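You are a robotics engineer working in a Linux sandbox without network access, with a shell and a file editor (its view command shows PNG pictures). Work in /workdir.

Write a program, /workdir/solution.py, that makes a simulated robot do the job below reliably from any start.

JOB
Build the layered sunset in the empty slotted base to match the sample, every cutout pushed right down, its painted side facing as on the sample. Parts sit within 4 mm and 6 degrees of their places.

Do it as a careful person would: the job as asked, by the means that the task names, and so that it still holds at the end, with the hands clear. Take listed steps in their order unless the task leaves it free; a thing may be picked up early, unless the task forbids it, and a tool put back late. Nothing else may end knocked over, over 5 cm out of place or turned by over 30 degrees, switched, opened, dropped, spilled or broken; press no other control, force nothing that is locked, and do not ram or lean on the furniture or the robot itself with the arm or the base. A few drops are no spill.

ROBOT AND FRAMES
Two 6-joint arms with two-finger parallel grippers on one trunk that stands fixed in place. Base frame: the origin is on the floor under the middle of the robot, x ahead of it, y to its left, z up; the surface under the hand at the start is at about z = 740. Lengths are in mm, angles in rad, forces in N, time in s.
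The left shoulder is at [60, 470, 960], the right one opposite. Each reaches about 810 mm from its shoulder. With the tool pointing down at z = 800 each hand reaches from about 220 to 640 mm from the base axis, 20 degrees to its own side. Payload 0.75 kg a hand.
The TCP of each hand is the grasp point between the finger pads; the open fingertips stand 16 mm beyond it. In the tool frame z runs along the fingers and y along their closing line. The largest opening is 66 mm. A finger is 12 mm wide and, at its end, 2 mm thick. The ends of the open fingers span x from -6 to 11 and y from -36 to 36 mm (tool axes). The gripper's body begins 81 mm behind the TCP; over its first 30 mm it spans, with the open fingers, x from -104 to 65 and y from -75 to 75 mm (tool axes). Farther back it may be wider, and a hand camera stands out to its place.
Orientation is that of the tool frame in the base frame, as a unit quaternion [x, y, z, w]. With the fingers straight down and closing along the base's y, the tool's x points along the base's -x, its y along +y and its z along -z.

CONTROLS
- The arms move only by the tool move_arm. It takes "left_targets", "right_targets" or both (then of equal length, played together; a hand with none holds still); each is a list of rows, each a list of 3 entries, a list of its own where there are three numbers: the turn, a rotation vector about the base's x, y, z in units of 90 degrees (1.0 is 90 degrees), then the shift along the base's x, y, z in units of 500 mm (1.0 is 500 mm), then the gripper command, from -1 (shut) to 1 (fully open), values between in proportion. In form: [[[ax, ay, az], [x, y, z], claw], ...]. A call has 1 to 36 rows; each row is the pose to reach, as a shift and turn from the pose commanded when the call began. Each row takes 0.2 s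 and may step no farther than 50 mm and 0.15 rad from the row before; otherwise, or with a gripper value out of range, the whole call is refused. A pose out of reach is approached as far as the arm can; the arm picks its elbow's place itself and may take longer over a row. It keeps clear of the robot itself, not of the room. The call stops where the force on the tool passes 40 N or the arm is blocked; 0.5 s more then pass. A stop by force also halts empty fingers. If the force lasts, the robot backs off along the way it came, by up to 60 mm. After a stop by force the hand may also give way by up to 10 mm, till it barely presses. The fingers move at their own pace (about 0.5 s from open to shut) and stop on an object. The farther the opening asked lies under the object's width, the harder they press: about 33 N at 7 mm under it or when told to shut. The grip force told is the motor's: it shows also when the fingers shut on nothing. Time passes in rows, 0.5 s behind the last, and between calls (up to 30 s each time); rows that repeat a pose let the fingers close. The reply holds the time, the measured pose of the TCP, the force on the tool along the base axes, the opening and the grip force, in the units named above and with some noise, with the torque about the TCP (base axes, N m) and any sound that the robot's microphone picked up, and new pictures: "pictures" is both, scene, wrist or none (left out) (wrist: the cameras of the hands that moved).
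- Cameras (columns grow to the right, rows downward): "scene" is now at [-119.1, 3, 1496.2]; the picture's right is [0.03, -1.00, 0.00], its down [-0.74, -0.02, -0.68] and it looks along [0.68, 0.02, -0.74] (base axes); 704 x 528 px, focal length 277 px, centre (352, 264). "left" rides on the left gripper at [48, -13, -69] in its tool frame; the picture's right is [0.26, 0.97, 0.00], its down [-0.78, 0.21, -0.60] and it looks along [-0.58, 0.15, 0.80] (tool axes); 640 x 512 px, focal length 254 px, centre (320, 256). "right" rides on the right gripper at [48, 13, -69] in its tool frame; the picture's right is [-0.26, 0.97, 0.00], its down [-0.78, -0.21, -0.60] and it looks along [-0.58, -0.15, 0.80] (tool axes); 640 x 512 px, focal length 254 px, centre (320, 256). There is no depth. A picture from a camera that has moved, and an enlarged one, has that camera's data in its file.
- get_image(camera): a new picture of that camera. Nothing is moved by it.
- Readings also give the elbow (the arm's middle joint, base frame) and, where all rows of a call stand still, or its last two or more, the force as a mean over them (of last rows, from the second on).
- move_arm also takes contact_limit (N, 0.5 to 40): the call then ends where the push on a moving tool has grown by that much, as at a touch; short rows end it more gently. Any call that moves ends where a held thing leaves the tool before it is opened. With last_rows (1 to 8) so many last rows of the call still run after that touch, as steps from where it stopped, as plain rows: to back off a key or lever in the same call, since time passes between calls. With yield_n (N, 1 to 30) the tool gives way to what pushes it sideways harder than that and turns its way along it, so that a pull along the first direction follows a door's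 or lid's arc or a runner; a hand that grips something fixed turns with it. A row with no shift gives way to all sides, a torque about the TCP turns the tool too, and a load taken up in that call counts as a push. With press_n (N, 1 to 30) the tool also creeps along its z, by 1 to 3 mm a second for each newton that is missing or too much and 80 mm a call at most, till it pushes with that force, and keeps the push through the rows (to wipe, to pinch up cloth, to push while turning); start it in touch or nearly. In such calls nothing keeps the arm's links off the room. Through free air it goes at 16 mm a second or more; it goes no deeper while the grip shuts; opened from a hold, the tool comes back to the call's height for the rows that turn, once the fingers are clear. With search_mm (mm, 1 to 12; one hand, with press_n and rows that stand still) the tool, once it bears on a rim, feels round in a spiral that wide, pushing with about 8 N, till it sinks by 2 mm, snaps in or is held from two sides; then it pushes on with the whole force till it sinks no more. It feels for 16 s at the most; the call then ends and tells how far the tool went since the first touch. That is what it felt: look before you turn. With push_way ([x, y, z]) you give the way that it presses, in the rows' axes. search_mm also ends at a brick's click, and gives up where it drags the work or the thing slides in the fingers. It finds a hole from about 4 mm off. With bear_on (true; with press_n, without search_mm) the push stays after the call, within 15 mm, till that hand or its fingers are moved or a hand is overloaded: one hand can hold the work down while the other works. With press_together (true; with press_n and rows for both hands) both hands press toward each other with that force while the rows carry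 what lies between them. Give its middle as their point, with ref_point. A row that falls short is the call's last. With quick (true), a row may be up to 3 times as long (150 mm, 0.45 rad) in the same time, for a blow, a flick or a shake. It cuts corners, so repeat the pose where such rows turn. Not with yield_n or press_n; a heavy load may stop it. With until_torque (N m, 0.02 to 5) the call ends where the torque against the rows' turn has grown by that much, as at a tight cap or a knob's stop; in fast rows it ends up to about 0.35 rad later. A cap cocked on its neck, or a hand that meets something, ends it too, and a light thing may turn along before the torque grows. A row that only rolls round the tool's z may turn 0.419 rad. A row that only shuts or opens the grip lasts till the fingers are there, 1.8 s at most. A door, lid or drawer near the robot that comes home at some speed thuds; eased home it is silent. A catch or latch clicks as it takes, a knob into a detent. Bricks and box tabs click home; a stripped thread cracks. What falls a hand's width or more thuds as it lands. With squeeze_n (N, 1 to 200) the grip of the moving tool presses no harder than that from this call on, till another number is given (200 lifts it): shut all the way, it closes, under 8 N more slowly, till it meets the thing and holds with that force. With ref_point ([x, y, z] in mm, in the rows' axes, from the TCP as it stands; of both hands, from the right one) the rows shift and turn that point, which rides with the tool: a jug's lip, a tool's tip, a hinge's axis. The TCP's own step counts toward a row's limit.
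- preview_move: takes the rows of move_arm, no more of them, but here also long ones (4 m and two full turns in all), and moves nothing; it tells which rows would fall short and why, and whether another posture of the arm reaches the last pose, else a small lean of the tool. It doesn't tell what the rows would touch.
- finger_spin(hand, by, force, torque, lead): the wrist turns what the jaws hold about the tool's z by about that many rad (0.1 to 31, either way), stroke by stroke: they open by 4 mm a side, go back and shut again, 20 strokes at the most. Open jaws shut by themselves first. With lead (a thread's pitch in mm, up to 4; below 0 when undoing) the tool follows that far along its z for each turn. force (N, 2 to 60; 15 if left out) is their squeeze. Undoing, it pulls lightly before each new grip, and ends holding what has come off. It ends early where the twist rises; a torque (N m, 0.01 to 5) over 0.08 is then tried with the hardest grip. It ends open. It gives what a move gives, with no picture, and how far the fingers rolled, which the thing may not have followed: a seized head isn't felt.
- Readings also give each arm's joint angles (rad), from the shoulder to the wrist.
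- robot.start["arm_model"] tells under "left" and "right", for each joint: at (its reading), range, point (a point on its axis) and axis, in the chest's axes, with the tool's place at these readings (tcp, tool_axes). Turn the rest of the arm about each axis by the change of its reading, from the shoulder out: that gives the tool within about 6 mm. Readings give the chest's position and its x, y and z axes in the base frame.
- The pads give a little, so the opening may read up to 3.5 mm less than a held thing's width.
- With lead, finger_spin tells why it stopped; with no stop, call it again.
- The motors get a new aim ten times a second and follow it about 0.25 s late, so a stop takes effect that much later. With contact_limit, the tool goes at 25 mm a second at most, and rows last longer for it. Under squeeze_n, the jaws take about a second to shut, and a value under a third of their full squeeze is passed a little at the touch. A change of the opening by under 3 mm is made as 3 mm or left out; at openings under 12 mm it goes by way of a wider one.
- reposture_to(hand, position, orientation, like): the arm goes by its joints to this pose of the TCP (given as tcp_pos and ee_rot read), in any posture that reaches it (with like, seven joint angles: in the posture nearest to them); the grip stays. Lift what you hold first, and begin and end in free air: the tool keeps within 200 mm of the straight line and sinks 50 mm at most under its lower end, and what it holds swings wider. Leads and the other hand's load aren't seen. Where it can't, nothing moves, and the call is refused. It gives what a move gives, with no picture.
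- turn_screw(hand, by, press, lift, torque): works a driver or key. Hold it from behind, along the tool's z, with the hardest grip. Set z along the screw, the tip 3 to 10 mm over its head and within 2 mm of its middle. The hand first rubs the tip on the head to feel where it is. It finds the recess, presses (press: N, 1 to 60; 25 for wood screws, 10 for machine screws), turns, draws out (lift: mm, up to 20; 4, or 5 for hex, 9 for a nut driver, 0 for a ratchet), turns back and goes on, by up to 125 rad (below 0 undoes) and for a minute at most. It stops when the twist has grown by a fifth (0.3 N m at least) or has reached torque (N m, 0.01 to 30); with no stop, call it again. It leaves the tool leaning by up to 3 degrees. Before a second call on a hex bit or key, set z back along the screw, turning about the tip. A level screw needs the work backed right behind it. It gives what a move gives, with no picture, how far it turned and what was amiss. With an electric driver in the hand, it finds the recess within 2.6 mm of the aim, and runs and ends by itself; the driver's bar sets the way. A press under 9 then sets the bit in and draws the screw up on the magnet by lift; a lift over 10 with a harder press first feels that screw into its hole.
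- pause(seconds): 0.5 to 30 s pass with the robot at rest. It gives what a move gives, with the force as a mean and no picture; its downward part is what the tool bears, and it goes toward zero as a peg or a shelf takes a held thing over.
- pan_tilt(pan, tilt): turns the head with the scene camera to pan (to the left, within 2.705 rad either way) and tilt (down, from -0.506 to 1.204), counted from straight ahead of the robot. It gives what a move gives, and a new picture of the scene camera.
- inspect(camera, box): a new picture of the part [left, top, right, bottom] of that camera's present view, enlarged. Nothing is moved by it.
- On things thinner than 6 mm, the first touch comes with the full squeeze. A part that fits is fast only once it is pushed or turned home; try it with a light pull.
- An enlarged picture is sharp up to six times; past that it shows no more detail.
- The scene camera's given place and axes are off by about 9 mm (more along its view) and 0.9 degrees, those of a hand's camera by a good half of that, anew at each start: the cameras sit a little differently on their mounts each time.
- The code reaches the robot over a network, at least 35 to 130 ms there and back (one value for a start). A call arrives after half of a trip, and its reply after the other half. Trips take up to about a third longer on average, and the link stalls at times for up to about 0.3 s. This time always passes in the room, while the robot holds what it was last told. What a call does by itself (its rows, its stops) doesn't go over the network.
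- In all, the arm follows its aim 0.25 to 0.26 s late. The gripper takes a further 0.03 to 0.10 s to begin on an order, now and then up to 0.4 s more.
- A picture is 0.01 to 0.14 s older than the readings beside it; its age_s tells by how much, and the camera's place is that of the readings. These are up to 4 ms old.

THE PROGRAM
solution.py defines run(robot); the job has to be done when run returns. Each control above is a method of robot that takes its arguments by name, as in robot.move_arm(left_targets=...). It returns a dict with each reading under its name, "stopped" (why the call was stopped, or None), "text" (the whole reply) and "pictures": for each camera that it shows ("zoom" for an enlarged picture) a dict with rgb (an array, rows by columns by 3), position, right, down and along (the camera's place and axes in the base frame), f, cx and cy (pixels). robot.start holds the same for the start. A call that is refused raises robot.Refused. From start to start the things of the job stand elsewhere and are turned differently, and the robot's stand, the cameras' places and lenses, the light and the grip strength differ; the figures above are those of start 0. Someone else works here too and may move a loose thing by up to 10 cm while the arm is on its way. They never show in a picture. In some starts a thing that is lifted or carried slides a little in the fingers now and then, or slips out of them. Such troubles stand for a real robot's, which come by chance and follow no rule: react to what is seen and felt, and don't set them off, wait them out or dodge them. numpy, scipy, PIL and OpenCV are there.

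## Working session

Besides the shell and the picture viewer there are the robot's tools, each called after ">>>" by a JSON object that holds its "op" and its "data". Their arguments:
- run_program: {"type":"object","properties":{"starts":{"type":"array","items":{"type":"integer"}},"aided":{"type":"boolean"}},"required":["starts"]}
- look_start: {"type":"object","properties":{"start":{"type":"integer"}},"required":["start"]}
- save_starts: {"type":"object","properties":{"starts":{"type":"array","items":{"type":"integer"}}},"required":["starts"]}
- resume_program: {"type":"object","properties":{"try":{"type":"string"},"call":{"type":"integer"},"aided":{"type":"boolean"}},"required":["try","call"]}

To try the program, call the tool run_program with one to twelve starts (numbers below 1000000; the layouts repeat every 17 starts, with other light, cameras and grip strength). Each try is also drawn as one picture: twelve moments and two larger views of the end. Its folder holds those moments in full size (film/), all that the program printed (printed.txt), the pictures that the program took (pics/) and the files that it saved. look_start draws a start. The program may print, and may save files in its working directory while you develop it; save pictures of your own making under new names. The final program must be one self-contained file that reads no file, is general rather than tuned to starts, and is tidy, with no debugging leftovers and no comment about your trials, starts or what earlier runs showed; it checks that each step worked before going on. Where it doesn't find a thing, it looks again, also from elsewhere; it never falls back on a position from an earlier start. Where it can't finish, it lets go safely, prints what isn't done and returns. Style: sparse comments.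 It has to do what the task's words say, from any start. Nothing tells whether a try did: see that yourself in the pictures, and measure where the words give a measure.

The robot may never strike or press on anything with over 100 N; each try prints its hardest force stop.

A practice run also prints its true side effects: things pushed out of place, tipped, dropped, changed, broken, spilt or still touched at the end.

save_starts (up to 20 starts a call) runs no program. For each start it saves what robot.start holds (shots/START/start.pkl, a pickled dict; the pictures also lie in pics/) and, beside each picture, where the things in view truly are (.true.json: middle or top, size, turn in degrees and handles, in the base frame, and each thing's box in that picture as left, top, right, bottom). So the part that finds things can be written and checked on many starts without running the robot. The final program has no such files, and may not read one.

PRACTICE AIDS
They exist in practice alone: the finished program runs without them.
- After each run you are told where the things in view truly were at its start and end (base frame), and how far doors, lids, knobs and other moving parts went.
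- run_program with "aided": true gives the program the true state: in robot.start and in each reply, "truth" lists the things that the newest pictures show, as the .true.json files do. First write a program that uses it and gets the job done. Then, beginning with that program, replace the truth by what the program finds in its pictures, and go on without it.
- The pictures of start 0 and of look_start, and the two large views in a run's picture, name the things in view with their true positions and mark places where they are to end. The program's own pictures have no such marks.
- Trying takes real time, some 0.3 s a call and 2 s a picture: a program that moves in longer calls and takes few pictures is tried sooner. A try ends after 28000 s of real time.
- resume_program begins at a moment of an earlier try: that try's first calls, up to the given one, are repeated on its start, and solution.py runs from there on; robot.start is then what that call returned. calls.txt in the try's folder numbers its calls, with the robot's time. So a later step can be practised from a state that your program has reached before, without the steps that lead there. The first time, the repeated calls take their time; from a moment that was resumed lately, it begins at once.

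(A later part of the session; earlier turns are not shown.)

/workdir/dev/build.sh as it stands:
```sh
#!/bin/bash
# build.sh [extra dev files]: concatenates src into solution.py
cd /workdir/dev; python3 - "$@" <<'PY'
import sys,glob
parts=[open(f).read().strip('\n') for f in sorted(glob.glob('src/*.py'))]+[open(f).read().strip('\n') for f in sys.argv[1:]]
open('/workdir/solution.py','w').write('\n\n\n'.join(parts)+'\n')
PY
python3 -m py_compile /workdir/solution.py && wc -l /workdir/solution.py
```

```bash
cd /workdir/dev; cat src/j_job.py
```

```text
# ---------------------------------------------------------------- the job

GOOD = 0.55  # the share of a model's edges that a true match shows at least
NUDGE = [0.5, 0.5, 0.005]  # how far a touch may shift a stand
GAZES = [(0, 0.85), (0.35, 0.95), (-0.35, 0.95), (0, 0.6)]  # pan and tilt of the head
SLIDING = np.array([5, 0.3, 6, 0.015, 0.1, 0.01])  # how far a piece may have slid in the fingers
ASIDE = [(0, 0)] * 3 + [(1.3, 0), (-1.3, 0), (0, 1), (0, -1), (2.5, 0), (-2.5, 0), (0, 2), (0, -2), (0, 0)]


class Job:
    def __init__(self, robot):
        self.robot, self.belief = robot, Belief()
        self.belief.set("scene", 0, [8, 8, 14, 0.014, 0.014, 0.014])
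        self.arms = [Arm(robot, name, self.belief) for name in ("left", "right")]
        self.base = Stand("base", BASE, self.belief)
        self.blocks = [Stand(f"block {k + 1}", board, self.belief) for k, board in enumerate(BLOCKS)]
        self.sample = Stand("sample", PLINTH, self.belief, moved(shift(0, 0, 24), [(BASE, SAME)] + stand(DESIGN)))
        self.stands = [self.base, *self.blocks, self.sample]
        self.slots, self.pieces = [Slot(kind, shift(x, y, 0)) for kind, x, y in DESIGN], []
        for block, rack in zip(self.blocks, RACKS):
            for kind, x, y in rack:
                slot = next(s for s in self.slots if s.kind == kind and all(p.slot is not s for p in self.pieces))
                self.pieces.append(Piece(kind, block, shift(x, y, 0), slot))
        self.scene, self.table, self.slides = None, np.zeros(CELLS.shape[:2], np.uint8), 0

    def items(self, without=()):
        stands = self.stands + [p.loose for p in self.pieces]
        return [(PLATE, SAME)] + [item for s in stands if s not in without for item in s.items(without)]

    def other(self, arm):
        return self.arms[arm is self.arms[0]]

    def plan(self):
        waiting = [p for p in self.pieces if p.stand in self.blocks]
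        slots = [s for s in self.slots if any(p.slot is s for p in waiting)]
        return Plan(self.arms, self.base, slots, waiting, self.items([self.base, *waiting]))

    def places(self, piece):
        """The stands and places that take the piece."""
        return [(self.base, piece.slot.at), piece.home]

    def goals(self, piece):
        return [piece.home] if piece.in_the_way else self.places(piece)

    def relay(self, piece):
        goals = [(s.pose() @ at, extra) for (s, at), extra in zip(self.goals(piece), (0, 20))]
        return Relay(self.arms, piece, goals, self.items([piece]))

    # ---- looking

    def survey(self):
        """Finds every stand with the scene camera, turning the head till it has."""
        for arm in self.arms:
            self.park(arm)
        seen = []
        for pan, tilt in GAZES:
            view = self.scene = View(self.robot.pan_tilt(pan=pan, tilt=tilt)["pictures"]["scene"])
            maps = tint_maps(view, self.back())
            for s in self.stands:
                if s not in seen and self.find(view, maps, s, seen):
                    seen.append(s)
            self.table |= table_top(view, self.back(), maps)
            if len(seen) == len(self.stands):
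                return
        if unseen := [s.name for s in self.stands if not s.found()]:
            raise Trouble("not to be seen: " + ", ".join(unseen))

    def back(self, arm=None):
        """From the room to the arm's camera, or without an arm to the scene camera."""
        return inv(arm.camera() if arm else self.scene.camera @ twist(self.belief["scene"]))

    def zoom(self, arm, points):
        """An enlarged view of the points from the arm's camera, or without an arm from the scene camera."""
        whole = arm.whole if arm else self.scene
        uv = whole.pixel(place(self.back(arm), points))
        box = np.r_[uv.min(0) - 6, uv.max(0) + 6].clip(0, np.tile(whole.size, 2)).astype(int)
        if (box[2:] - box[:2]).min() < 20:
            return None
        view = View(self.robot.inspect(camera=arm.name if arm else "scene", box=box.tolist())["pictures"]["zoom"])
        if arm:
            arm.stay()
            mask_fingers(view, arm.fingers, arm.opening)
        return view

    def find(self, view, maps, s, others):
        def where():
            return self.back() @ s.pose()

        def attempt(spot):
            self.belief.set(s, spot, [12, 12, 0.07])
            return self.belief.match(view, where, s.model(), moved(inv(s.pose()), self.items([s]))), spot

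        known, before = s.found(), self.belief.state()
        spots = likely_places(view, self.back(), maps, s, others) + ([s.spot()] if known else [])
        fit, spot = max(map(attempt, spots), key=lambda a: a[0].score)
        log("  scene", s.name, round(fit.share, 2))
        if fit.share < (GOOD if known else 0.4):
            self.belief.restore(before)
            return False
        self.belief.set(s, spot, [12, 12, 0.07])
        self.belief.absorb(where, fit)
        if not known and s is not self.sample:  # which way round it stands shows better from close up
            close, scores = self.zoom(None, place(s.pose(), s.board.skin(300))), []
            for _ in range(2):
                scores.append(self.belief.match(close, where, s.model()).score)
                s.turn_round()
            log("  flip", np.round(scores, 2).tolist())
            if scores[1] > scores[0]:
                s.turn_round()
        return True

    def sight(self, arm, s):
        """Corrects what is known by the arm's newest picture of a stand, if enough of it is in view."""
        def where():
            return inv(arm.camera()) @ s.pose()

        others = self.items([s]) + self.other(arm).items() + ([(arm.held.shape, arm.tip() @ arm.held.at)] if arm.held else [])
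        others = moved(inv(s.pose()), others)
        if len(arm.view.edges(s.model(), where(), others)[0]) < (60 if s.board else 25):
            return
        fit = self.belief.match(arm.view, where, s.model(), others)
        parts = {p: p.shape.gap(place(inv(p.at), fit.points)) < 0.5 for p in s.pieces}
        log("      parts", {p.kind: "%.2f/%d" % (fit.close[on].mean(), on.sum()) for p, on in parts.items() if on.sum() > 40 and fit.close[on].mean() < 0.4})
        faint = next((p for p, on in parts.items() if 40 < on.sum() < len(on) - 40 and fit.close[on].mean() < 0.25), None)
        rest = fit.close[~parts[faint]] if faint else fit.close
        if rest.sum() <= GOOD * len(rest):
            raise Trouble(f"the {s.name} is not where it was")
        self.belief.absorb(where, fit)
        if faint and self.sight_seated(arm, faint)[0].share < 0.45:
            faint.lose()
            raise Trouble(f"the {faint.kind} is gone from the {s.name}")

    def sight_piece(self, arm, piece, at, sigmas):
        """The fit of a piece expected at that pose in the tip frame, given there as well."""
        grip = shift(*inv(at)[:3, 3])
        others = moved(inv(arm.tip() @ at @ grip), self.items([piece]))
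        moves = np.random.default_rng(0).normal(size=(3000, 6)) * sigmas
        fit = arm.view.search([(piece.shape, inv(grip))], arm.fingers @ at @ grip, certainty(*sigmas), moves, others, 2, 2)
        fit.T = inv(arm.fingers) @ fit.T @ inv(grip)
        return fit

    def sight_seated(self, arm, piece):
        """The fit of a piece in its slot, and how far it stands proud."""
        at = inv(arm.tip()) @ piece.pose()
        fit = self.sight_piece(arm, piece, at, np.array([1, 1, 3, 0.03, 0.03, 0.02]))
        return fit, place(inv(at) @ fit.T, piece.shape.feet)[:, 2].max() + TAB_DEPTH

    def sight_held(self, arm, s, doubt=False):
        """Finds how the held piece lies in the fingers: as it was taken, unless it shows that it has slid."""
        piece, feet, firm = arm.held, arm.held.shape.feet, np.array([0.3, 0.25, 0.2, 0.012, 0.004, 0.008])
        fit = self.sight_piece(arm, piece, piece.taken, firm)
        slid = self.sight_piece(arm, piece, piece.at, SLIDING)
        log("    scores %.2f %.2f" % (fit.score, slid.score), u6(inv(fit.T) @ slid.T))
        piece.at, better = fit.T if fit.share > 0.45 else piece.at, slid.score > fit.score + 0.06 and slid.share > 0.5
        found = self.side_look(arm, s) if better or doubt or fit.share < 0.6 else None
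        if found is None and better:  # it does not slide upwards, but seen edge-on it may seem to
            rise = (place(inv(piece.at) @ slid.T, feet) - feet)[:, 2].mean()
            found = arm.lowered(slid.T, rise if 0 < rise < 4 else 0)
        if found is not None and norm(place(found, feet) - place(piece.at, feet)).max() > (0.8 if doubt else 1.5):
            piece.taken = piece.at = self.sight_piece(arm, piece, found, firm).T

    def side_look(self, arm, s):
        """The held piece's pose in the fingers, as a camera that faces it sees it against the stand; or None."""
        piece, at = arm.held, arm.tip() @ arm.held.at
        grip = shift(*inv(piece.at)[:3, 3])

        def facing(eye):
            way = place(inv(at), inv(self.back(eye))[:3, 3])
            return abs(way[1]) / norm(way)

        for eye in sorted((eye for eye in (None, self.other(arm)) if facing(eye) > 0.3), key=facing, reverse=True):
            view = self.zoom(eye, np.r_[place(s.pose(), s.board.skin(300)), place(at, piece.shape.skin(20))])
            if view is None:
                continue
            others = moved(inv(s.pose()), self.items([s]) + arm.items() + [(piece.shape, at)])
            board = self.belief.match(view, lambda: self.back(eye) @ s.pose(), s.model(), others)
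            expected = board.T @ inv(s.pose()) @ at @ grip
            moves = np.random.default_rng(0).normal(size=(20000, 6)) * SLIDING * 1.5
            fit = view.search([(piece.shape, inv(grip))], expected, certainty(*SLIDING), moves,
                              moved(inv(at @ grip), self.items() + arm.items()), 3, 3)
            log("    SIDE", eye and eye.name, "%.2f board %.2f piece %.2f n%d" % (facing(eye), board.share, fit.share, fit.count), u6(inv(expected) @ fit.T))
            if board.share > 0.4 and fit.share > 0.6 and fit.count > 25:
                return piece.at @ grip @ inv(expected) @ fit.T @ inv(grip)

    def sight_hanging(self, arm):
        """Makes the held piece a loose one, found as it hangs in the fingers: it may have swung round between them."""
        piece, s = arm.held, arm.held.loose
        reach = norm(piece.shape.high - piece.shape.low)
        views = {None: self.zoom(None, arm.tip()[:3, 3] + grid(*[(-reach, reach)] * 3) * 0.7)}
        arm.stay(look=True)
        views[arm] = arm.view
        piece.put(s, piece.at)

        def attempt(swing):
            before, evidence = self.belief.state(), -15 * abs(swing)
            s.begin(arm.tip, [0, 0, 0, 0, swing, 0], [3, 1.5, 3, 0.05, 0.12, 0.08])
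            for eye in filter(views.get, views):
                def where():
                    return self.back(eye) @ s.pose()

                fit = self.belief.match(views[eye], where, s.model(), moved(inv(s.pose()), self.items([s]) + arm.items()))
                evidence += fit.evidence
                log("    HANG %.0f" % (swing / DEG), eye and eye.name, "%.2f/%d" % (fit.share, fit.shown))
                if fit.share > GOOD:
                    self.belief.absorb(where, fit)
            after = self.belief.state()
            self.belief.restore(before)
            return evidence, after

        swings = [0] if abs(piece.at[1, 1]) > 0.8 else span(105, 15) * DEG
        self.belief.restore(max(map(attempt, swings), key=lambda a: a[0])[1])
        log("    HUNG", u6(twist(s.spot())))

    def look_round(self, point, eyes):
        """Shows the point to a hand camera from yet another side than the eyes; returns that arm."""
        arm, tip = vantage(self.arms, point, eyes, self.items())
        eyes.append(tip)
        self.park(self.other(arm))
        self.travel(arm, tip, 66, look=True)
        for s in self.stands:
            with contextlib.suppress(Trouble):
                self.sight(arm, s)
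        return arm

    def locate(self, piece):
        """Seeks a piece that was lost, farther and farther round where it was last known."""
        piece.patience -= 1
        for arm in self.arms:
            self.park(arm)
        guesses = [piece.last] + [s.pose() @ at for s, at in self.places(piece)]
        point, clues, eyes = np.r_[place(piece.last, piece.shape.inside(50)).mean(0)[:2], TABLE_Z + 20], [], []
        if view := self.zoom(None, point + grid((-220, 220), (-220, 220), [0])):
            clues.append(Clues(view, self.back(), self.table, self.items()))
        for radius, aside in ((200, 0), (200, 0), (200, 0), (300, -120 * X), (300, 120 * X), (450, 170 * Y), (450, -170 * Y)):
            arm = self.look_round(point + aside, eyes)
            clues.append(Clues(arm.view, self.back(arm), self.table, self.items()))
            if len(eyes) > 1 and (T := seek(piece.shape, clues, point, radius, guesses)) is not None:
                break
        else:
            piece.patience -= 4
            raise Trouble(f"the {piece.kind} is not to be seen")
        points = piece.shape.ring(12)
        for s, at in self.places(piece):
            if norm(place(T, points) - place(s.pose() @ at, points)).max() < 2.5:
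                return piece.put(s, at)
        piece.loose.begin(lambda: T, 0, [3] * 3 + [0.04] * 3)
        piece.put(piece.loose, SAME)

    def calibrate(self, arm):
        """Shows the arm's camera its own fingers, and the stands from a few postures."""
        block = min(self.blocks, key=lambda s: norm(s.pose()[:3, 3] - arm.root[:3, 3]))
        shots, replies = [], []
        for s, swing, opening in ((self.base, 0.7, 66), (self.base, -0.7, 45), (block, -0.7, 30), (block, 0.7, OPEN)):
            point = np.r_[s.pose()[:2, 3], HIGH + 25]
            inward = (arm.root[:3, 3] - point) * [1, 1, 0]
            for back in range(60, 400, 20):
                goal = toward(arm, point + inward / norm(inward) * back, 0.25, 0) @ about(2, swing)
                if arm.stretch(goal) < 550 and arm.room(arm.joints(goal[None]), arm.skin(66), self.items()).min() > 24:
                    break
            self.travel(arm, goal, opening, look=True)
            shots.append((View(arm.reply["pictures"][arm.name]), arm.opening))
            replies.append((s, arm.reply))
        fit = locate_fingers(shots, inv(arm.mount) @ TIP)
        if fit.share < 0.35:
            raise Trouble(f"the {arm.name} camera does not make out its fingers")
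        arm.fingers = fit.T
        for s, reply in replies:
            arm.read(reply)
            self.belief.set((arm.name, "slop"), 0, SLOP)
            self.sight(arm, s)
        arm.calibrated = True

    # ---- moving

    def travel(self, arm, goal, opening=None, check=None, look=False):
        items = self.items() + self.other(arm).items() + [(TABLE, SAME)]
        over, down = route(arm, goal, max(opening or 0, arm.opening), items)
        if check or opening is not None:
            arm.follow(over, look=bool(check))
< truncated lines 280-332 >
...lf.draw(arm, hold, spot) for spot in spots[1:]) and norm((base.spot() - spots[-1]) * [1, 1, 150]) > 12:
                self.draw(arm, hold, spots[-1])
        finally:
            for opening in (8, 12, max(arm.opening + 1.7, 15.3)):  # by steps, as the slot leaves the finger little room
                arm.follow([arm.q] * 2, opening, force=0)
            arm.go(shift(0, 0, 25) @ arm.tip(), 8, force=0)
            self.belief.loosen(base, [3, 3, 0.03])
        return True

    def draw(self, arm, hold, spot):
        """Draws the held base on to the spot; False if it sticks."""
        base = self.base
        hold = pose(hold[:3, :3], (*place(inv(base.pose()), arm.tip()[:3, 3])[:2], -8))
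        tips = flat(np.linspace(base.spot(), spot, 7)[1:], BASE.top) @ hold
        way = tips[-1, :3, 3] - tips[0, :3, 3]
        self.belief.loosen(base, [5, 5, 0.04])
        arm.follow(arm.joints(tips), look=True, force=7 * way / (norm(way) + 1))
        T = arm.tip() @ inv(hold)
        self.belief.set(base, (*T[:2, 3], spot[2] + wrap(yaw_of(T) - spot[2])), [8, 8, 0.08])
        self.sight(arm, base)
        log("  #%d draw lag" % _N[0], (base.spot() - spot) / [1, 1, DEG], u6(inv(base.pose()) @ T), (inv(base.pose()) @ arm.tip())[:3, 3], arm.opening, arm.reply[arm.name + "_force"], arm.reply[arm.name + "_ft_torque"])
        if not 9 < arm.opening < 20:
            raise Trouble("the base has slipped from the fingers")
        return norm(arm.reply[arm.name + "_force"][:2]) < 17 and abs(base.spot()[2] - spot[2]) < 9 * DEG

    def grasp(self, arm, piece, hold, start, opening, width=THICK):
        """Comes in from the start and shuts the fingers at the hold; returns how the piece then lies in them."""
        s, by_faces = piece.stand, width == THICK

        def miss(aim):
            return place(inv(piece.pose() @ aim), arm.tip()[:3, 3])

        self.travel(arm, piece.pose() @ start, opening, check=s, look=True)
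        for _ in range(5):
            self.sight(arm, s)
            if (abs(miss(start)[:2]) < ((9, 2) if by_faces else (2, 3))).all():
                arm.go(piece.pose() @ hold, 6, look=True, force=0 if by_faces else 4 * arm.tip()[:3, 2])
                if not by_faces:
                    self.belief.loosen(s, [2] * 3 + [0.03] * 3)
                self.sight(arm, s)
                if abs(miss(hold)[2]) < 7:
                    break
            arm.go(piece.pose() @ start, 10, look=True)
        else:
            raise Trouble(f"the fingers do not get round the {piece.kind}")
        for _ in range(3):
            if by_faces and (abs(miss(hold)[1]) > 1.2 or norm(miss(hold)) > 3):
                arm.go(piece.pose() @ hold, 10)
        taken = inv(piece.pose()) @ arm.tip()
        log("    GRASP", miss(hold), arm.reply[arm.name + "_force"])
        arm.stay(0, rows=4 - by_faces)
        if not max(3, width - 6) < (found := arm.opening) < width + (2 if s.board else 6):
            arm.stay(opening, rows=2)
            if s.board:
                piece.lose()
            raise Trouble(f"the fingers shut on {found} mm, not on the {piece.kind}")
        return inv(squared(taken) if by_faces else taken @ shift(0, -miss(hold)[1], 0))

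    def fetch(self, arm, piece, hold):
        for height in np.linspace(1, 0.3, 6) * (piece.shape.high[2] - hold[2, 3] + 6):
            if in_range(arm.joints(piece.pose() @ shift(0, 0, height) @ hold)):
                break
        arm.take(piece, self.grasp(arm, piece, hold, shift(0, 0, height) @ hold, OPEN))
        self.lift(arm)

    def pick_up(self, arm, piece, hold, width):
        try:
            arm.take(piece, self.grasp(arm, piece, hold, hold @ AWAY[1], opening_for(width), width))
        except Trouble:
            piece.lose()
            raise
        self.lift(arm)

    def lift(self, arm):
        """Lifts the piece just taken; if it sticks in a slot and the board comes along, it is let down again."""
        piece, start = arm.held, arm.tip()
        boards = [s for s in self.stands if slotted(piece.shape, start @ piece.at, s.items())]
        arm.go((shift(0, 0, 22) if boards else way_out(arm, self.items() + [(TABLE, SAME)])) @ start, 4, look=True, force=0)
        for s in boards or self.stands[:3]:
            self.belief.loosen(s, NUDGE)
        try:
            for s in boards:
                self.sight(arm, s)
        except Trouble:
            arm.go(start, 4, force=0)
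            arm.held = None
            piece.lose(start @ piece.at)
            arm.stay(OPEN, rows=2)
            raise

    def hand_over(self, giver):
        """Holds the piece out to the other hand, which takes it where that best serves its delivery."""
        piece, taker, meant = giver.held, self.other(giver), None
        for _ in range(6):
            self.park(taker)
            self.sight_hanging(giver)
            at = inv(giver.tip()) @ piece.pose()
            if meant and abs(turn_of(at[:3, :3] @ piece.at[:3, :3].T)).max() < 0.25:
                try:
                    piece.tried.append(meant[0])
                    taker.take(piece, self.grasp(taker, piece, meant[0], meant[0] @ AWAY[1], 28))
                    break
                except Trouble:
                    taker.draw_back(40)
                    self.park(taker)
            _, *meant = self.relay(piece).passing(giver, inv(at), giver.opening + 1)
            piece.put(None, at)
            if meant[0] is not None:
                self.travel(giver, meant[1] @ inv(at))
            else:
                meant = None
        else:
            raise Trouble(f"the {piece.kind} cannot be passed to the other hand")
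        giver.held = None
        giver.stay(giver.opening + 16, rows=3)
        giver.draw_back(45)
        self.park(giver)

    def insert(self, arm, s, at):
        """Sets the held piece into its place on a stand, and lets go of it."""
        piece, feet = arm.held, arm.held.shape.feet

        def aim(height, aside=(0, 0)):
            return s.pose() @ at @ shift(*aside, TAB_DEPTH + height) @ inv(piece.at)

        def tabs():
            """Where the tabs' ends are, from the mouths of their slots."""
            return place(inv(s.pose() @ at) @ arm.tip() @ piece.at, feet) - feet * X

        def hover(aside):
            """Where the arm comes to rest is partly chance, so it tries till that is over the slot."""
            for _ in range(6):
                lead = arm.lead.state()
                arm.follow(arm.joints(np.array([aim(height, aside) for height in (14, 14, 3.5)])))
                log("    HOVER", tabs().round(1).tolist())
                if tabs()[:, 2].min() > 11:
                    arm.lead.restore(lead)
                    arm.go(aim(40), 6, force=0)
                    raise Trouble(f"something is in the way of the {piece.kind}")
                if abs((tabs()[:, :2] - aside) * [0.7, 1]).max() < 0.8:
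                    return

        def press(height, aside=(0, 0), force=0):
            """Lowers the tabs to that height; returns the height that the hand's way tells of."""
            arm.follow(arm.line(aim(height, aside), 2.5), look=True, force=-force * UP)
            self.belief.loosen(s, NUDGE)
            self.sight(arm, s)
            reached = tabs()[:, 2].max()
            self.sight_held(arm, s)
            return reached

        self.travel(arm, aim(18), check=s, look=True)
        for attempt, aside in enumerate(ASIDE):
            self.sight(arm, s)
            self.sight_held(arm, s, doubt=attempt > 0 or piece.tries > 1 or piece.last is not None)
            hover(aside)
            if min(press(-7, aside), tabs()[:, 2].max()) < -3.5:
                for force in (5, 10, 16):
                    press(-TAB_DEPTH, force=force)
                    if tabs()[:, 2].max() < 1.5 - TAB_DEPTH:
                        break
                if tabs()[:, 2].max() < -5:
                    break
            low, high = tabs()[:, 2].min(), tabs()[:, 2].max()
            felt = low - 0.3 if 1 < low < 8 else high if high < -1 else 0  # standing on the board tells its height
            piece.at, piece.taken = arm.lowered(piece.at, felt), arm.lowered(piece.taken, felt)
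            arm.go(aim(16), 6, look=True, force=0)
        else:
            raise Trouble(f"the {piece.kind} does not go into its slot")
        arm.follow([arm.q], force=0)
        arm.stay(OPEN, rows=2)
        arm.held, hold = None, inv(piece.at)
        piece.put(s, at)
        arm.go(shift(0, 0, 25) @ arm.tip(), 8, look=True)
        self.belief.loosen(s, NUDGE)
        self.push_home(arm, piece, hold)

    def push_home(self, arm, piece, hold):
        """Looks whether the piece just let go sits right down, and if not pushes it once more."""
        for force in (16, 25, 0):
            self.sight(arm, piece.stand)
            fit, proud = self.sight_seated(arm, piece)
            log("    PROUD %.1f" % proud)
            if fit.share > 0.45 and proud < (3.5 if force == 16 else 5):
                return
            if not force:
                piece.lose()
                raise Trouble(f"the {piece.kind} does not sit in its slot")
            arm.go(piece.pose() @ hold, 6, force=0)
            arm.stay(0, rows=3)
            arm.follow([arm.q] * 2, force=-force * UP)
            arm.follow([arm.q], force=0)
            arm.stay(OPEN, rows=2)
            arm.go(shift(0, 0, 25) @ arm.tip(), 8, look=True)

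    # ---- the whole

    def step(self):
        """Does the next thing that is to be done; False if there is none."""
        for arm in self.arms:
            if not arm.calibrated:
                self.park(self.other(arm))
                self.calibrate(arm)
        for arm in self.arms:
            if arm.held:
                self.deliver(arm)
                return True
        return any(map(self.recover, self.pieces)) or self.advance()

    def deliver(self, arm):
        """Takes the held piece to its slot; failing that back to its block, or to the other hand."""
        piece = arm.held
        piece.tries += 1
        for s, at in self.goals(piece)[::-1 if piece.tries % 4 in (3, 0) else 1]:
            if setting_room(arm, s.pose() @ at, inv(piece.at)[None], self.items())[0] > 0.5:
                return self.insert(arm, s, at)
        self.hand_over(arm)

    def recover(self, piece):
        if piece.stand is None and piece.patience > 0:
            self.locate(piece)
            return True
        return piece.stand is piece.loose and self.take_up(piece)

    def take_up(self, piece):
        arm, hold, width = self.relay(piece).picking()
        if arm:
            self.park(self.other(arm))
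            piece.tried.append(hold)
            self.pick_up(arm, piece, hold, width)
        return arm is not None

    def advance(self):
        """Fetches the next piece from its block, unless the base is better drawn elsewhere first."""
        plan = self.plan()
        if not plan.slots:
            return False
        steps = plan.steps(self.base.pose())
        if self.slides < 8 and worst(steps) > (5 if self.slides == 0 else 12):
            front = CELLS[(self.table > 0) & (abs(CELLS[..., 1]) < 200), 0].min()
            way, cost = best_way(plan, self.stands[1:], max(PLATE.high[0] + 24, front - 25))
            if cost < total(steps) - 8:
                self.slides += 1
                if self.slide(way):
                    return True
        for cost, grasps, hold in steps:
            if cost < HOPELESS:
                piece, twin = grasps.piece, next(p for p in self.pieces if p.slot is grasps.slot)
                twin.slot, piece.slot, piece.in_the_way = piece.slot, grasps.slot, False
                self.park(self.other(grasps.arm))
                piece.tried.append(hold)
                self.fetch(grasps.arm, piece, hold)
                return True
        return self.make_room()

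    def make_room(self):
        """Takes a tall piece out of the base again, if only that lets the others in."""
        for piece in sorted(self.base.pieces, key=lambda p: -p.shape.high[2])[:4]:
            piece.put(*piece.home)
            piece.in_the_way = worst(self.plan().steps(self.base.pose())) < HOPELESS
            piece.put(self.base, piece.slot.at)
            if piece.in_the_way and self.take_up(piece):
                return True
            piece.in_the_way = False
        raise Trouble("a cutout or its slot is out of reach")

    def check(self):
        """Looks at the base from a few sides; a piece that should show there and does not counts as lost."""
        seen, eyes = {piece: np.zeros(2) for piece in self.base.pieces}, []  # edge points found in place, and shown

        def sound(piece):
            return seen[piece][0] >= 0.65 * seen[piece][1]

        while len(eyes) < 4 and (unsure := [p for p in self.base.pieces if seen[p][1] < 40 or not sound(p)]):
            arm = self.look_round(self.base.pose()[:3, 3], eyes)
            for piece in filter(lambda p: p.stand, unsure):
                fit, proud = self.sight_seated(arm, piece)
                log("    CHECK", piece.kind, "%.2f/%d %.1f" % (fit.share, fit.shown, proud))
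                seen[piece] += fit.count * (abs(proud) < 2.5), fit.shown
        if lost := [p for p in seen if not p.stand or seen[p][1] > 25 and not sound(p)]:
            for piece in lost:
                piece.lose()
            raise Trouble("not in place: " + ", ".join(p.kind for p in lost))

    def set_down(self, arm):
        """Lets go of the held piece in its block, or else just above a free part of the table."""
        with contextlib.suppress(Trouble):
            self.insert(arm, *arm.held.home)
        if arm.held:
            spots, skin = CELLS[cv2.erode(self.table, np.ones((35, 35))) > 0][::25], arm.skin(66)
            tips = np.tile(arm.tip(), (len(spots), 1, 1))
            tips[:, :3, 3] = spots + (5 - (skin @ arm.tip()[2, :3]).min()) * UP
            costs = crowding(arm.room(arm.joints(tips), skin, self.items()).min(0)) + strain(arm.stretch(tips))
            self.travel(arm, tips[costs.argmin()])
            arm.held = None
            arm.stay(arm.opening + 20, rows=3)

    def build(self):
        troubles = (Trouble, self.robot.Refused, np.linalg.LinAlgError)
        for _ in range(25):
            try:
                self.survey()
                while self.step():
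                    pass
                self.check()
                break
            except troubles as trouble:
                print("Looking again:", trouble)
        for arm in self.arms:
            with contextlib.suppress(*troubles):
                if arm.held:
                    self.set_down(arm)
            with contextlib.suppress(*troubles):
                self.park(arm)
        missing = [p.kind for p in self.pieces if p.stand is not self.base]
        print("Not done; missing from the base: " + ", ".join(missing) if missing else "The sunset is built.")


def run(robot):
    Job(robot).build()
```

```bash
cd /workdir; cp solution.py dev/solution_v1.py; cd dev; ./build.sh dbg.py
```

```text
2318 /workdir/solution.py
```

>>> {"op": "run_program", "data": {"starts": [304], "aided": true}}

```text
start 304: the program ran to its end; ended at 621 s after 252 calls; force stops 0; side effects: none; picture: runs/048_start304/film.png
truly, at the start (base frame, mm): slotted base middle [442.0, 127.0, 752.0], turned -57.0 degrees; sky panel middle [486.0, 445.0, 828.0], turned -92.0 degrees; lighthouse cutout middle [435.0, 542.0, 793.0], turned -92.0 degrees; cloud cutout middle [431.0, 457.0, 804.0], turned -92.0 degrees; tall pine cutout middle [427.0, 362.0, 791.0], turned -92.0 degrees; hill cutout middle [378.0, 504.0, 773.0], turned -92.0 degrees; short pine cutout middle [373.0, 369.0, 779.0], turned -92.0 degrees; mountain cutout middle [346.0, -211.0, 788.0], turned -80.0 degrees; sun cutout middle [276.0, -132.0, 804.0], turned -80.0 degrees; sailboat cutout middle [292.0, -220.0, 788.0], turned -80.0 degrees; cloud cutout middle [307.0, -309.0, 804.0], turned -80.0 degrees; wave cutout middle [238.0, -230.0, 763.0], turned -80.0 degrees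; drying block middle [431.0, 447.0, 750.0], turned -92.0 degrees; drying block middle [292.0, -220.0, 750.0], turned -80.0 degrees; glued sunset sample middle [699.0, 54.0, 862.0], turned -84.0 degrees
truly, at the end (base frame, mm): slotted base middle [292.0, 70.0, 752.0], turned -83.0 degrees; sky panel middle [348.0, 78.0, 832.0], turned -83.0 degrees; lighthouse cutout middle [276.0, -24.0, 797.0], turned -83.0 degrees; cloud cutout middle [311.0, 142.0, 808.0], turned -83.0 degrees; tall pine cutout middle [224.0, 161.0, 795.0], turned -82.0 degrees; hill cutout middle [256.0, 133.0, 777.0], turned -83.0 degrees; short pine cutout middle [231.0, 109.0, 783.0], turned -83.0 degrees; mountain cutout middle [292.0, 70.0, 792.0], turned -83.0 degrees; sun cutout middle [320.0, 74.0, 808.0], turned -83.0 degrees; sailboat cutout middle [268.0, 41.0, 792.0], turned -83.0 degrees; cloud cutout middle [329.0, 7.0, 808.0], turned -83.0 degrees; wave cutout middle [243.0, 12.0, 767.0], turned -83.0 degrees; drying block middle [429.0, 447.0, 750.0], turned -92.0 degrees; drying block middle [291.0, -221.0, 750.0], turned -80.0 degrees
Looking again: the short pine has slipped from the fingers
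The sunset is built.
calls 252 cpu 119 placed 11 fell ['short pine']
```

```bash
cd /workdir/runs/047_start304; awk '$2>430 && $2<960' calls.txt | awk '{printf "%s:%s:%s ", $1,$2,substr($4,1,4)}' | fold -w 200; echo; ls pics | grep png | tr '\n' ' ' | fold -w 200 | tail -22
```

```text
177:431.9:move 178:437.2:move 179:440.2:move 180:442.4:move 181:443.8:move 182:445.6:move 183:447.6:move 184:449.1:move 185:450.3:move 186:451.9:move 187:456.6:move 188:458.3:move 189:460.6:move 190:4
61.9:move 191:463.3:move 192:465.3:move 193:470.8:move 194:473.9:move 195:474.8:insp 196:477.4:move 197:478.8:move 198:480.2:move 199:481.9:move 200:484.2:move 201:485.0:insp 202:488.1:move 203:489.5:
move 204:491.3:move 205:493.6:move 206:494.5:insp 207:497.4:move 208:498.8:move 209:500.2:move 210:501.9:move 211:503.9:move 212:504.9:insp 213:507.5:move 214:509.3:move 215:511.6:move 216:512.5:insp 
217:514.8:move 218:516.2:move 219:517.6:move 220:519.4:move 221:521.7:move 222:522.6:insp 223:525.4:move 224:527.2:move 225:529.5:move 226:530.5:insp 227:533.5:move 228:535.1:move 229:537.5:move 230:5
38.3:insp 231:540.7:move 232:542.1:move 233:543.9:move 234:546.1:move 235:547.0:insp 236:549.9:move 237:551.3:move 238:552.7:move 239:554.1:move 240:555.9:move 241:558.1:move 242:558.9:insp 243:561.5:
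move 244:563.0:move 245:564.4:move 246:565.7:move 247:567.3:move 248:569.7:move 249:570.7:insp 250:573.1:move 251:574.9:move 252:577.1:move 253:577.9:insp 254:580.5:move 255:581.9:move 256:583.3:move 
257:584.7:move 258:586.5:move 259:588.8:move 260:594.4:move 261:595.5:pan_ 262:604.0:move 263:607.0:move 264:607.8:insp 265:610.4:move 266:611.8:move 267:613.2:move 268:614.5:move 269:616.0:move 270:6
17.3:move 271:619.1:move 272:621.3:move 273:622.1:insp 274:624.9:move 275:626.6:move 276:628.6:move 277:629.2:insp 278:631.5:move 279:632.9:move 280:634.7:move 281:636.8:move 282:637.4:insp 283:640.1:
move 284:641.9:move 285:643.9:move 286:644.5:insp 287:647.0:move 288:648.4:move 289:649.8:move 290:651.6:move 291:653.9:move 292:654.8:insp 293:657.4:move 294:658.8:move 295:660.6:move 296:662.6:move 
297:663.5:insp 298:665.8:move 299:667.6:move 300:670.0:move 301:671.0:insp 302:673.6:move 303:675.0:move 304:676.4:move 305:678.0:move 306:680.3:move 307:681.0:insp 308:683.4:move 309:684.8:move 310:6
86.6:move 311:688.7:move 312:689.3:insp 313:692.2:move 314:693.8:move 315:695.1:move 316:696.5:move 317:698.3:move 318:700.4:move 319:701.2:insp 320:703.8:move 321:705.1:move 322:706.8:move 323:708.9:
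move 324:709.6:insp 325:712.2:move 326:713.6:move 327:715.0:move 328:716.4:move 329:718.2:move 330:720.3:move 331:726.0:move 332:727.0:pan_ 333:732.1:move 334:735.2:move 335:735.8:insp 336:738.0:move 
337:739.8:move 338:741.7:move 339:742.4:insp 340:744.8:move 341:746.2:move 342:748.0:move 343:750.1:move 344:750.7:insp 345:753.0:move 346:754.6:move 347:756.5:move 348:757.1:insp 349:759.5:move 350:7
60.9:move 351:762.5:move 352:764.6:move 353:765.1:insp 354:767.6:move 355:769.4:move 356:771.5:move 357:772.0:insp 358:774.6:move 359:776.4:move 360:778.4:move 361:779.0:insp 362:781.4:move 363:783.2:
move 364:785.1:move 365:785.7:insp 366:788.4:move 367:790.2:move 368:792.1:move 369:792.8:insp 370:795.1:move 371:796.5:move 372:797.9:move 373:799.7:move 374:801.7:move 375:802.4:insp 376:804.5:move 
377:805.9:move 378:807.7:move 379:809.7:move 380:810.4:insp 381:812.8:move 382:814.2:move 383:815.5:move 384:816.9:move 385:818.4:move 386:819.7:move 387:821.5:move 388:823.6:move 389:824.2:insp 390:8
26.6:move 391:828.4:move 392:830.3:move 393:834.6:move 394:835.7:pan_ 395:841.6:move 396:844.6:move 397:845.4:insp 398:847.5:move 399:849.3:move 400:851.3:move 401:851.9:insp 402:854.5:move 403:856.2:
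move 404:858.3:move 405:859.0:insp 406:861.1:move 407:862.5:move 408:863.9:move 409:865.7:move 410:867.8:move 411:868.4:insp 412:870.8:move 413:872.2:move 414:873.8:move 415:875.8:move 416:876.4:insp 
417:878.9:move 418:880.5:move 419:882.5:move 420:883.1:insp 421:885.5:move 422:886.9:move 423:888.3:move 424:889.8:move 425:891.2:move 426:892.7:move 427:894.9:move 428:895.5:insp 429:897.6:move 430:8
98.4:insp 431:900.8:move 432:902.2:move 433:903.5:move 434:904.9:move 435:906.3:move 436:907.7:move 437:909.5:move 438:911.6:move 439:912.1:insp 440:914.5:move 441:915.9:move 442:917.7:move 443:919.8:
move 444:920.5:insp 445:922.9:move 446:924.5:move 447:926.7:move 448:927.3:insp 449:929.8:move 450:931.6:move 451:933.7:move 452:934.4:insp 453:936.7:move 454:938.5:move 455:939.3:insp 456:941.9:move 
457:943.4:move 458:944.4:move 459:946.0:move 460:948.5:move 461:950.2:move 462:952.8:move 463:954.6:move 464:956.6:move 
000_left.png 000_right.png 000_scene.png 004_scene.png 005_zoom.png 006_zoom.png 007_zoom.png 010_left.png 012_left.png 015_left.png 018_left.png 022_right.png 025_right.png 028_right.png 030_right.pn
g 034_left.png 035_left.png 038_left.png 040_left.png 042_left.png 043_left.png 045_left.png 046_left.png 048_left.png 049_left.png 058_right.png 059_right.png 060_right.png 062_right.png 066_right.pn
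g 068_right.png 069_right.png 071_zoom.png 073_right.png 074_zoom.png 075_right.png 077_zoom.png 080_right.png 083_left.png 084_left.png 086_left.png 088_left.png 089_left.png 091_left.png 095_left.pn
g 097_zoom.png 098_left.png 099_zoom.png 102_left.png 105_left.png 106_left.png 107_left.png 109_left.png 111_left.png 112_left.png 115_left.png 116_zoom.png 117_left.png 118_zoom.png 121_left.png 122
_left.png 124_left.png 125_left.png 127_left.png 128_left.png 130_left.png 131_zoom.png 133_left.png 134_zoom.png 135_left.png 136_zoom.png 140_left.png 142_right.png 143_right.png 144_right.png 146_r
ight.png 148_right.png 149_right.png 150_right.png 151_zoom.png 155_right.png 156_zoom.png 157_right.png 158_zoom.png 161_right.png 162_right.png 164_right.png 165_right.png 168_right.png 169_right.pn
g 170_right.png 173_right.png 174_right.png 177_right.png 178_right.png 179_right.png 180_right.png 183_right.png 184_right.png 185_right.png 187_right.png 188_right.png 189_zoom.png 193_right.png 194
_right.png 195_right.png 196_right.png 198_right.png 199_right.png 201_right.png 202_zoom.png 204_right.png 205_right.png 208_right.png 211_left.png 212_left.png 213_left.png 215_left.png 216_left.png
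 217_left.png 221_left.png 222_left.png 225_left.png 226_left.png 227_left.png 228_left.png 231_left.png 232_left.png 234_left.png 235_zoom.png 239_left.png 240_left.png 241_zoom.png 244_left.png 245_
left.png 246_zoom.png 251_left.png 252_left.png 253_zoom.png 255_left.png 256_left.png 257_zoom.png 261_left.png 262_left.png 263_zoom.png 266_left.png 267_left.png 268_zoom.png 270_left.png 271_left.
png 272_zoom.png 275_left.png 276_left.png 277_zoom.png 283_left.png 284_left.png 285_zoom.png 290_left.png 291_left.png 292_zoom.png 294_left.png 295_left.png 296_zoom.png 302_left.png 303_left.png 3
05_scene.png 306_left.png 307_left.png 308_zoom.png 315_left.png 316_left.png 317_zoom.png 319_left.png 320_left.png 322_zoom.png 325_left.png 326_left.png 327_zoom.png 329_left.png 330_left.png 331_z
oom.png 335_left.png 336_left.png 337_zoom.png 340_left.png 341_left.png 343_zoom.png 345_left.png 346_left.png 347_zoom.png 351_left.png 352_left.png 353_zoom.png 356_left.png 357_left.png 358_zoom.p
ng 363_left.png 365_left.png 366_zoom.png 369_left.png 370_left.png 371_zoom.png 376_left.png 377_left.png 379_scene.png 380_left.png 381_left.png 382_zoom.png 384_left.png 385_left.png 386_zoom.png 3
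89_left.png 390_left.png 391_zoom.png 393_left.png 394_left.png 395_zoom.png 398_left.png 399_left.png 400_zoom.png 403_left.png 404_left.png 405_zoom.png 407_left.png 408_left.png 409_zoom.png 411_le
ft.png 412_left.png 413_zoom.png 415_left.png 416_left.png 417_zoom.png 421_left.png 422_left.png 423_zoom.png 426_left.png 427_left.png 429_zoom.png 436_left.png 437_left.png 438_zoom.png 440_left.pn
g 441_left.png 443_scene.png 444_left.png 445_left.png 446_zoom.png 448_left.png 449_left.png 450_zoom.png 452_left.png 453_left.png 454_zoom.png 458_left.png 459_left.png 460_zoom.png 463_left.png 46
4_left.png 465_zoom.png 467_left.png 469_left.png 470_zoom.png 477_left.png 478_zoom.png 479_left.png 480_zoom.png 487_left.png 488_left.png 489_zoom.png 492_left.png 493_left.png 494_zoom.png 496_lef
t.png 497_left.png 498_zoom.png 501_left.png 502_left.png 503_zoom.png 505_left.png 506_zoom.png 507_left.png 510_left.png 511_left.png 512_left.png 513_left.png 515_left.png 516_left.png 517_left.png
 519_left.png 520_zoom.png 521_left.png 522_zoom.png 525_left.png 526_left.png 527_zoom.png 530_left.png 531_left.png 534_left.png 535_left.png 536_left.png 537_left.png 540_left.png 541_left.png 542_
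left.png 543_zoom.png 545_left.png 546_zoom.png 547_left.png 548_zoom.png 551_left.png 554_left.png 
```

```bash
cd /workdir/runs/048_start304; grep -n "sky" log.txt | head -20; grep -n "FETCH\|INSERT" log.txt | head -40; cat /workdir/dev/dbg.py
```

```text
676:FETCH sky left hold [  0.   0. 125.] z [0.17, 0.0, -0.98] D 445 cpu 106
690: INSERT sky D 479
697:   #228 piece sky 0.65 n205 [ 0.1 -0.3 -0.1  0.1 -0.   0.2]
698:   #228 piece sky 0.84 n303 [ 0.9  0.9 -1.4  2.3 -0.9  0.9]
701:   #229 piece sky 0.62 n192 [-0.   0.4  0.1 -0.1  0.   0. ]
710:   #232 piece sky 0.91 n309 [-0.   0.9  0.1  2.3  0.   0.7]
711:   #232 piece sky 0.89 n298 [-2.   1.  -0.8  2.3  2.4  0.8]
717:   #233 piece sky 0.97 n264 [-0.1  0.2  0.1  1.8  0.1  0.6]
718:   #233 piece sky 0.91 n103 [-0.5 -0.3 -0.1  0.3  1.5  0.3]
725:   #236 piece sky 1.00 n327 [-0.1  0.   1.6 -0.   0.8  0. ]
800:   #251 piece sky 0.97 n267 [-0.1 -0.1  0.2  0.  -0.  -0. ]
801:    CHECK sky 0.97/275 0.2
98:FETCH wave right hold [17.  0.  8.] z [-0.05, 0.0, -1.0] D 278 cpu 23
115: INSERT wave D 483
172:FETCH short pine left hold [ 0.  0. 32.] z [-0.05, 0.0, -1.0] D 334 cpu 34
186: INSERT short pine D 417
234: INSERT short pine D 527
274:FETCH lighthouse left hold [ 0.  0. 52.] z [0.29, 0.0, -0.96] D 402 cpu 57
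288: INSERT lighthouse D 487
331:FETCH hill left hold [-20.   0.  20.] z [0.05, 0.0, -1.0] D 324 cpu 64
345: INSERT hill D 367
406:FETCH mountain right hold [30.  0. 34.] z [-0.29, 0.0, -0.96] D 346 cpu 74
420: INSERT mountain D 510
458:FETCH sun right hold [ 0.  0. 80.] z [-0.52, 0.0, -0.86] D 332 cpu 82
472: INSERT sun D 515
509:FETCH cloud right hold [ 0.  0. 81.] z [-0.29, 0.0, -0.96] D 290 cpu 87
523: INSERT cloud D 504
558:FETCH sailboat right hold [ 1.  0. 47.] z [-0.29, 0.0, -0.96] D 309 cpu 92
572: INSERT sailboat D 497
629:FETCH cloud left hold [ 0.  0. 81.] z [0.05, 0.0, -1.0] D 381 cpu 100
643: INSERT cloud D 419
676:FETCH sky left hold [  0.   0. 125.] z [0.17, 0.0, -0.98] D 445 cpu 106
690: INSERT sky D 479
727:FETCH tall pine left hold [ 0.  0. 50.] z [0.05, 0.0, -1.0] D 383 cpu 112
741: INSERT tall pine D 350
# ======== DEV HOOKS
import pickle,sys,time
np.set_printoptions(suppress=True,linewidth=200,precision=1)
_L=open('log.txt','w');_N=[0];_T0=time.process_time();_J=[None]
def log(*a): print(*a,file=_L,flush=True)
def u6(T):
    v=untwist(T);v[3:]/=DEG;return v
def _ov(v,model,T,others=(),img=None,col=(0,255,0)):
    im=cv2.resize(v.rgb,None,fx=1,fy=1) if img is None else img
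    P,n,d=v.edges(model,T,others,4)
    if len(P)==0: return im
    uv=v.pixel(place(T,P));off,found,st=v.find_edges(uv,n,d,1.5)
    for (a,b),ok in zip(uv,found&(abs(off)<.8)): cv2.circle(im,(int(a+.5),int(b+.5)),0,col if ok else (255,0,255),-1)
    return im
_search=View.search;_last=[None]
def search(v,model,prior,info,moves,others=(),*a):
    f=_search(v,model,prior,info,moves,others,*a);_last[0]=(f,u6(inv(prior)@f.T),len(moves))
    if v is not _J[0].scene:
        if not hasattr(v,'im'):
            v.im=v.rgb.copy();v.n='%03d%s'%(_N[0],''.join(a.name[0] for a in _J[0].arms if a.view is v) or 'z')
        _ov(v,model,f.T,others,v.im,(0,255,0) if len(model)>1 or isinstance(model[0][0],Board) else (0,255,255));cv2.imwrite('o%s.jpg'%v.n,v.im[:,:,::-1].clip(0,255).astype(np.uint8),[1,90])
    return f
View.search=search
def _wrap(cls,name,after=None,before=None):
    f=getattr(cls,name)
    def g(*a,**k):
        if before: before(*a,**k)
        r=None
        try:
            r=f(*a,**k);return r
        finally:
            if after: after(r,*a,**k)
    setattr(cls,name,g)
def _fit():
    if _last[0] is None: return 'none'
    f,d,n=_last[0];_last[0]=None;return '%.2f n%d %s'%(f.share,f.count,d)
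_wrap(Job,'__init__',before=lambda j,r:_J.__setitem__(0,j))
_wrap(Job,'sight',lambda r,j,arm,s,*a:log('   #%d sight'%_N[0],s.name,_fit()))
def _held(r,j,arm,*a,**k):
    p=arm.held;s=''
    if getattr(j,'_slot',None) is not None and p is not None:
        st,at=j._slot;e=np.array([(x,0,0) for x,_ in p.shape.tabs]);T=inv(st.pose()@at)@arm.tip()@p.at
        s=str((place(T,e-14*UP)-e).round(1).tolist())+' '+str(u6(T)[3:])
    log('   #%d TAB'%_N[0],s,'w',arm.opening,'F',arm.reply[arm.name+'_force'])
_wrap(Job,'sight_held',_held)
_wrap(Job,'sight_piece',lambda r,j,arm,p,*a:log('   #%d piece'%_N[0],p.kind,_fit()))
def _fetch(j,arm,p,hold):
    j._slot=None;log('FETCH',p.kind,arm.name,'hold',hold[:3,3],'z',hold[:3,2].round(2).tolist(),'D %.0f'%arm.stretch(p.pose()@hold),'cpu %.0f'%(time.process_time()-_T0))
_wrap(Job,'fetch',before=_fetch)
def _pick(j,arm,p,hold,w):
    j._slot=None;log('PICK',p.kind,arm.name,'w',w,'hold',hold[:3,3],'z',hold[:3,2].round(2).tolist(),'at',(p.pose()@hold)[:3,3],'down %.0f'%(np.arccos(-(p.pose()@hold)[2,2])/DEG),'D %.0f'%arm.stretch(p.pose()@hold),'cpu %.0f'%(time.process_time()-_T0))
_wrap(Job,'pick_up',before=_pick)
_wrap(Job,'hand_over',lambda r,j,a:log('HANDED',[m.opening for m in j.arms]),lambda j,a:log('HAND_OVER from',a.name,a.opening))
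_wrap(Job,'locate',lambda r,j,p:log('LOCATED #%d'%_N[0],p.kind,p.stand and (p.stand.name,p.pose()[:3,3],'normal %.0f'%(np.arccos(abs(p.pose()[2,1]))/DEG))),lambda j,p:log('LOCATE',p.kind,p.last[:3,3]))
def _ins(j,arm,st,at):
    j._slot=st,at;log(' INSERT',arm.held.kind,'D %.0f'%arm.stretch(st.pose()@at@inv(arm.held.at)))
_wrap(Job,'insert',before=_ins)
_wrap(Job,'survey',lambda r,j:log('SURVEY',[(s.name,j.belief[s]/[1,1,DEG]) for s in j.stands if s.found()],CELLS[(j.table>0)&(abs(CELLS[...,1])<200),0].min()))
_wrap(Job,'slide',lambda r,j,way:log('SLID',j.base.spot()/[1,1,DEG]),lambda j,way:log('SLIDE',j.base.spot()/[1,1,DEG],'->',way[-1]/[1,1,DEG]))
def _fol(r,arm,path,*a,**k):
    log('  #%d %s n%d miss'%(_N[0],arm.name[0],len(path)),(arm.tip()[:3,3]-arm.tip(np.array(path[-1]))[:3,3]),((arm.q-path[-1])*1e3).round().astype(int),arm.lean.astype(int),arm.reply['stopped'] or '')
_wrap(Arm,'follow',_fol)
_lf=locate_fingers
def locate_fingers(shots,nom):
    f=_lf(shots,nom);log('FINGERS %.2f'%f.share,u6(inv(nom)@f.T));return f
_ti=Trouble.__init__
def _tr(s,*a): _ti(s,*a);log('TROUBLE #%d'%_N[0],*a)
Trouble.__init__=_tr
class _Robot:
    def __init__(s,r): s._r=r;s.start=r.start;s.Refused=r.Refused
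    def __getattr__(s,n):
        def g(**k):
            _N[0]+=1;o=getattr(s._r,n)(**k)
            if 'microphone' in o['text'] or 'sound' in o['text'].lower(): log('   SOUND',[l for l in o['text'].split('\n') if 'sound' in l.lower() or 'microphone' in l])
            if n=='move_arm' and not o['stopped'] and ('short' in o['text'] or 'reach' in o['text'] or 'clear' in o['text']): log('   TEXT #%d'%_N[0],o['text'][:300].replace('\n','|'))
            return o
        return g
_run=run
def run(robot):
    _run(_Robot(robot));j=_J[0];print('calls',_N[0],'cpu %.0f'%(time.process_time()-_T0),'placed',len(j.base.pieces),'fell',[p.kind for p in j.pieces if p.last is not None])
```

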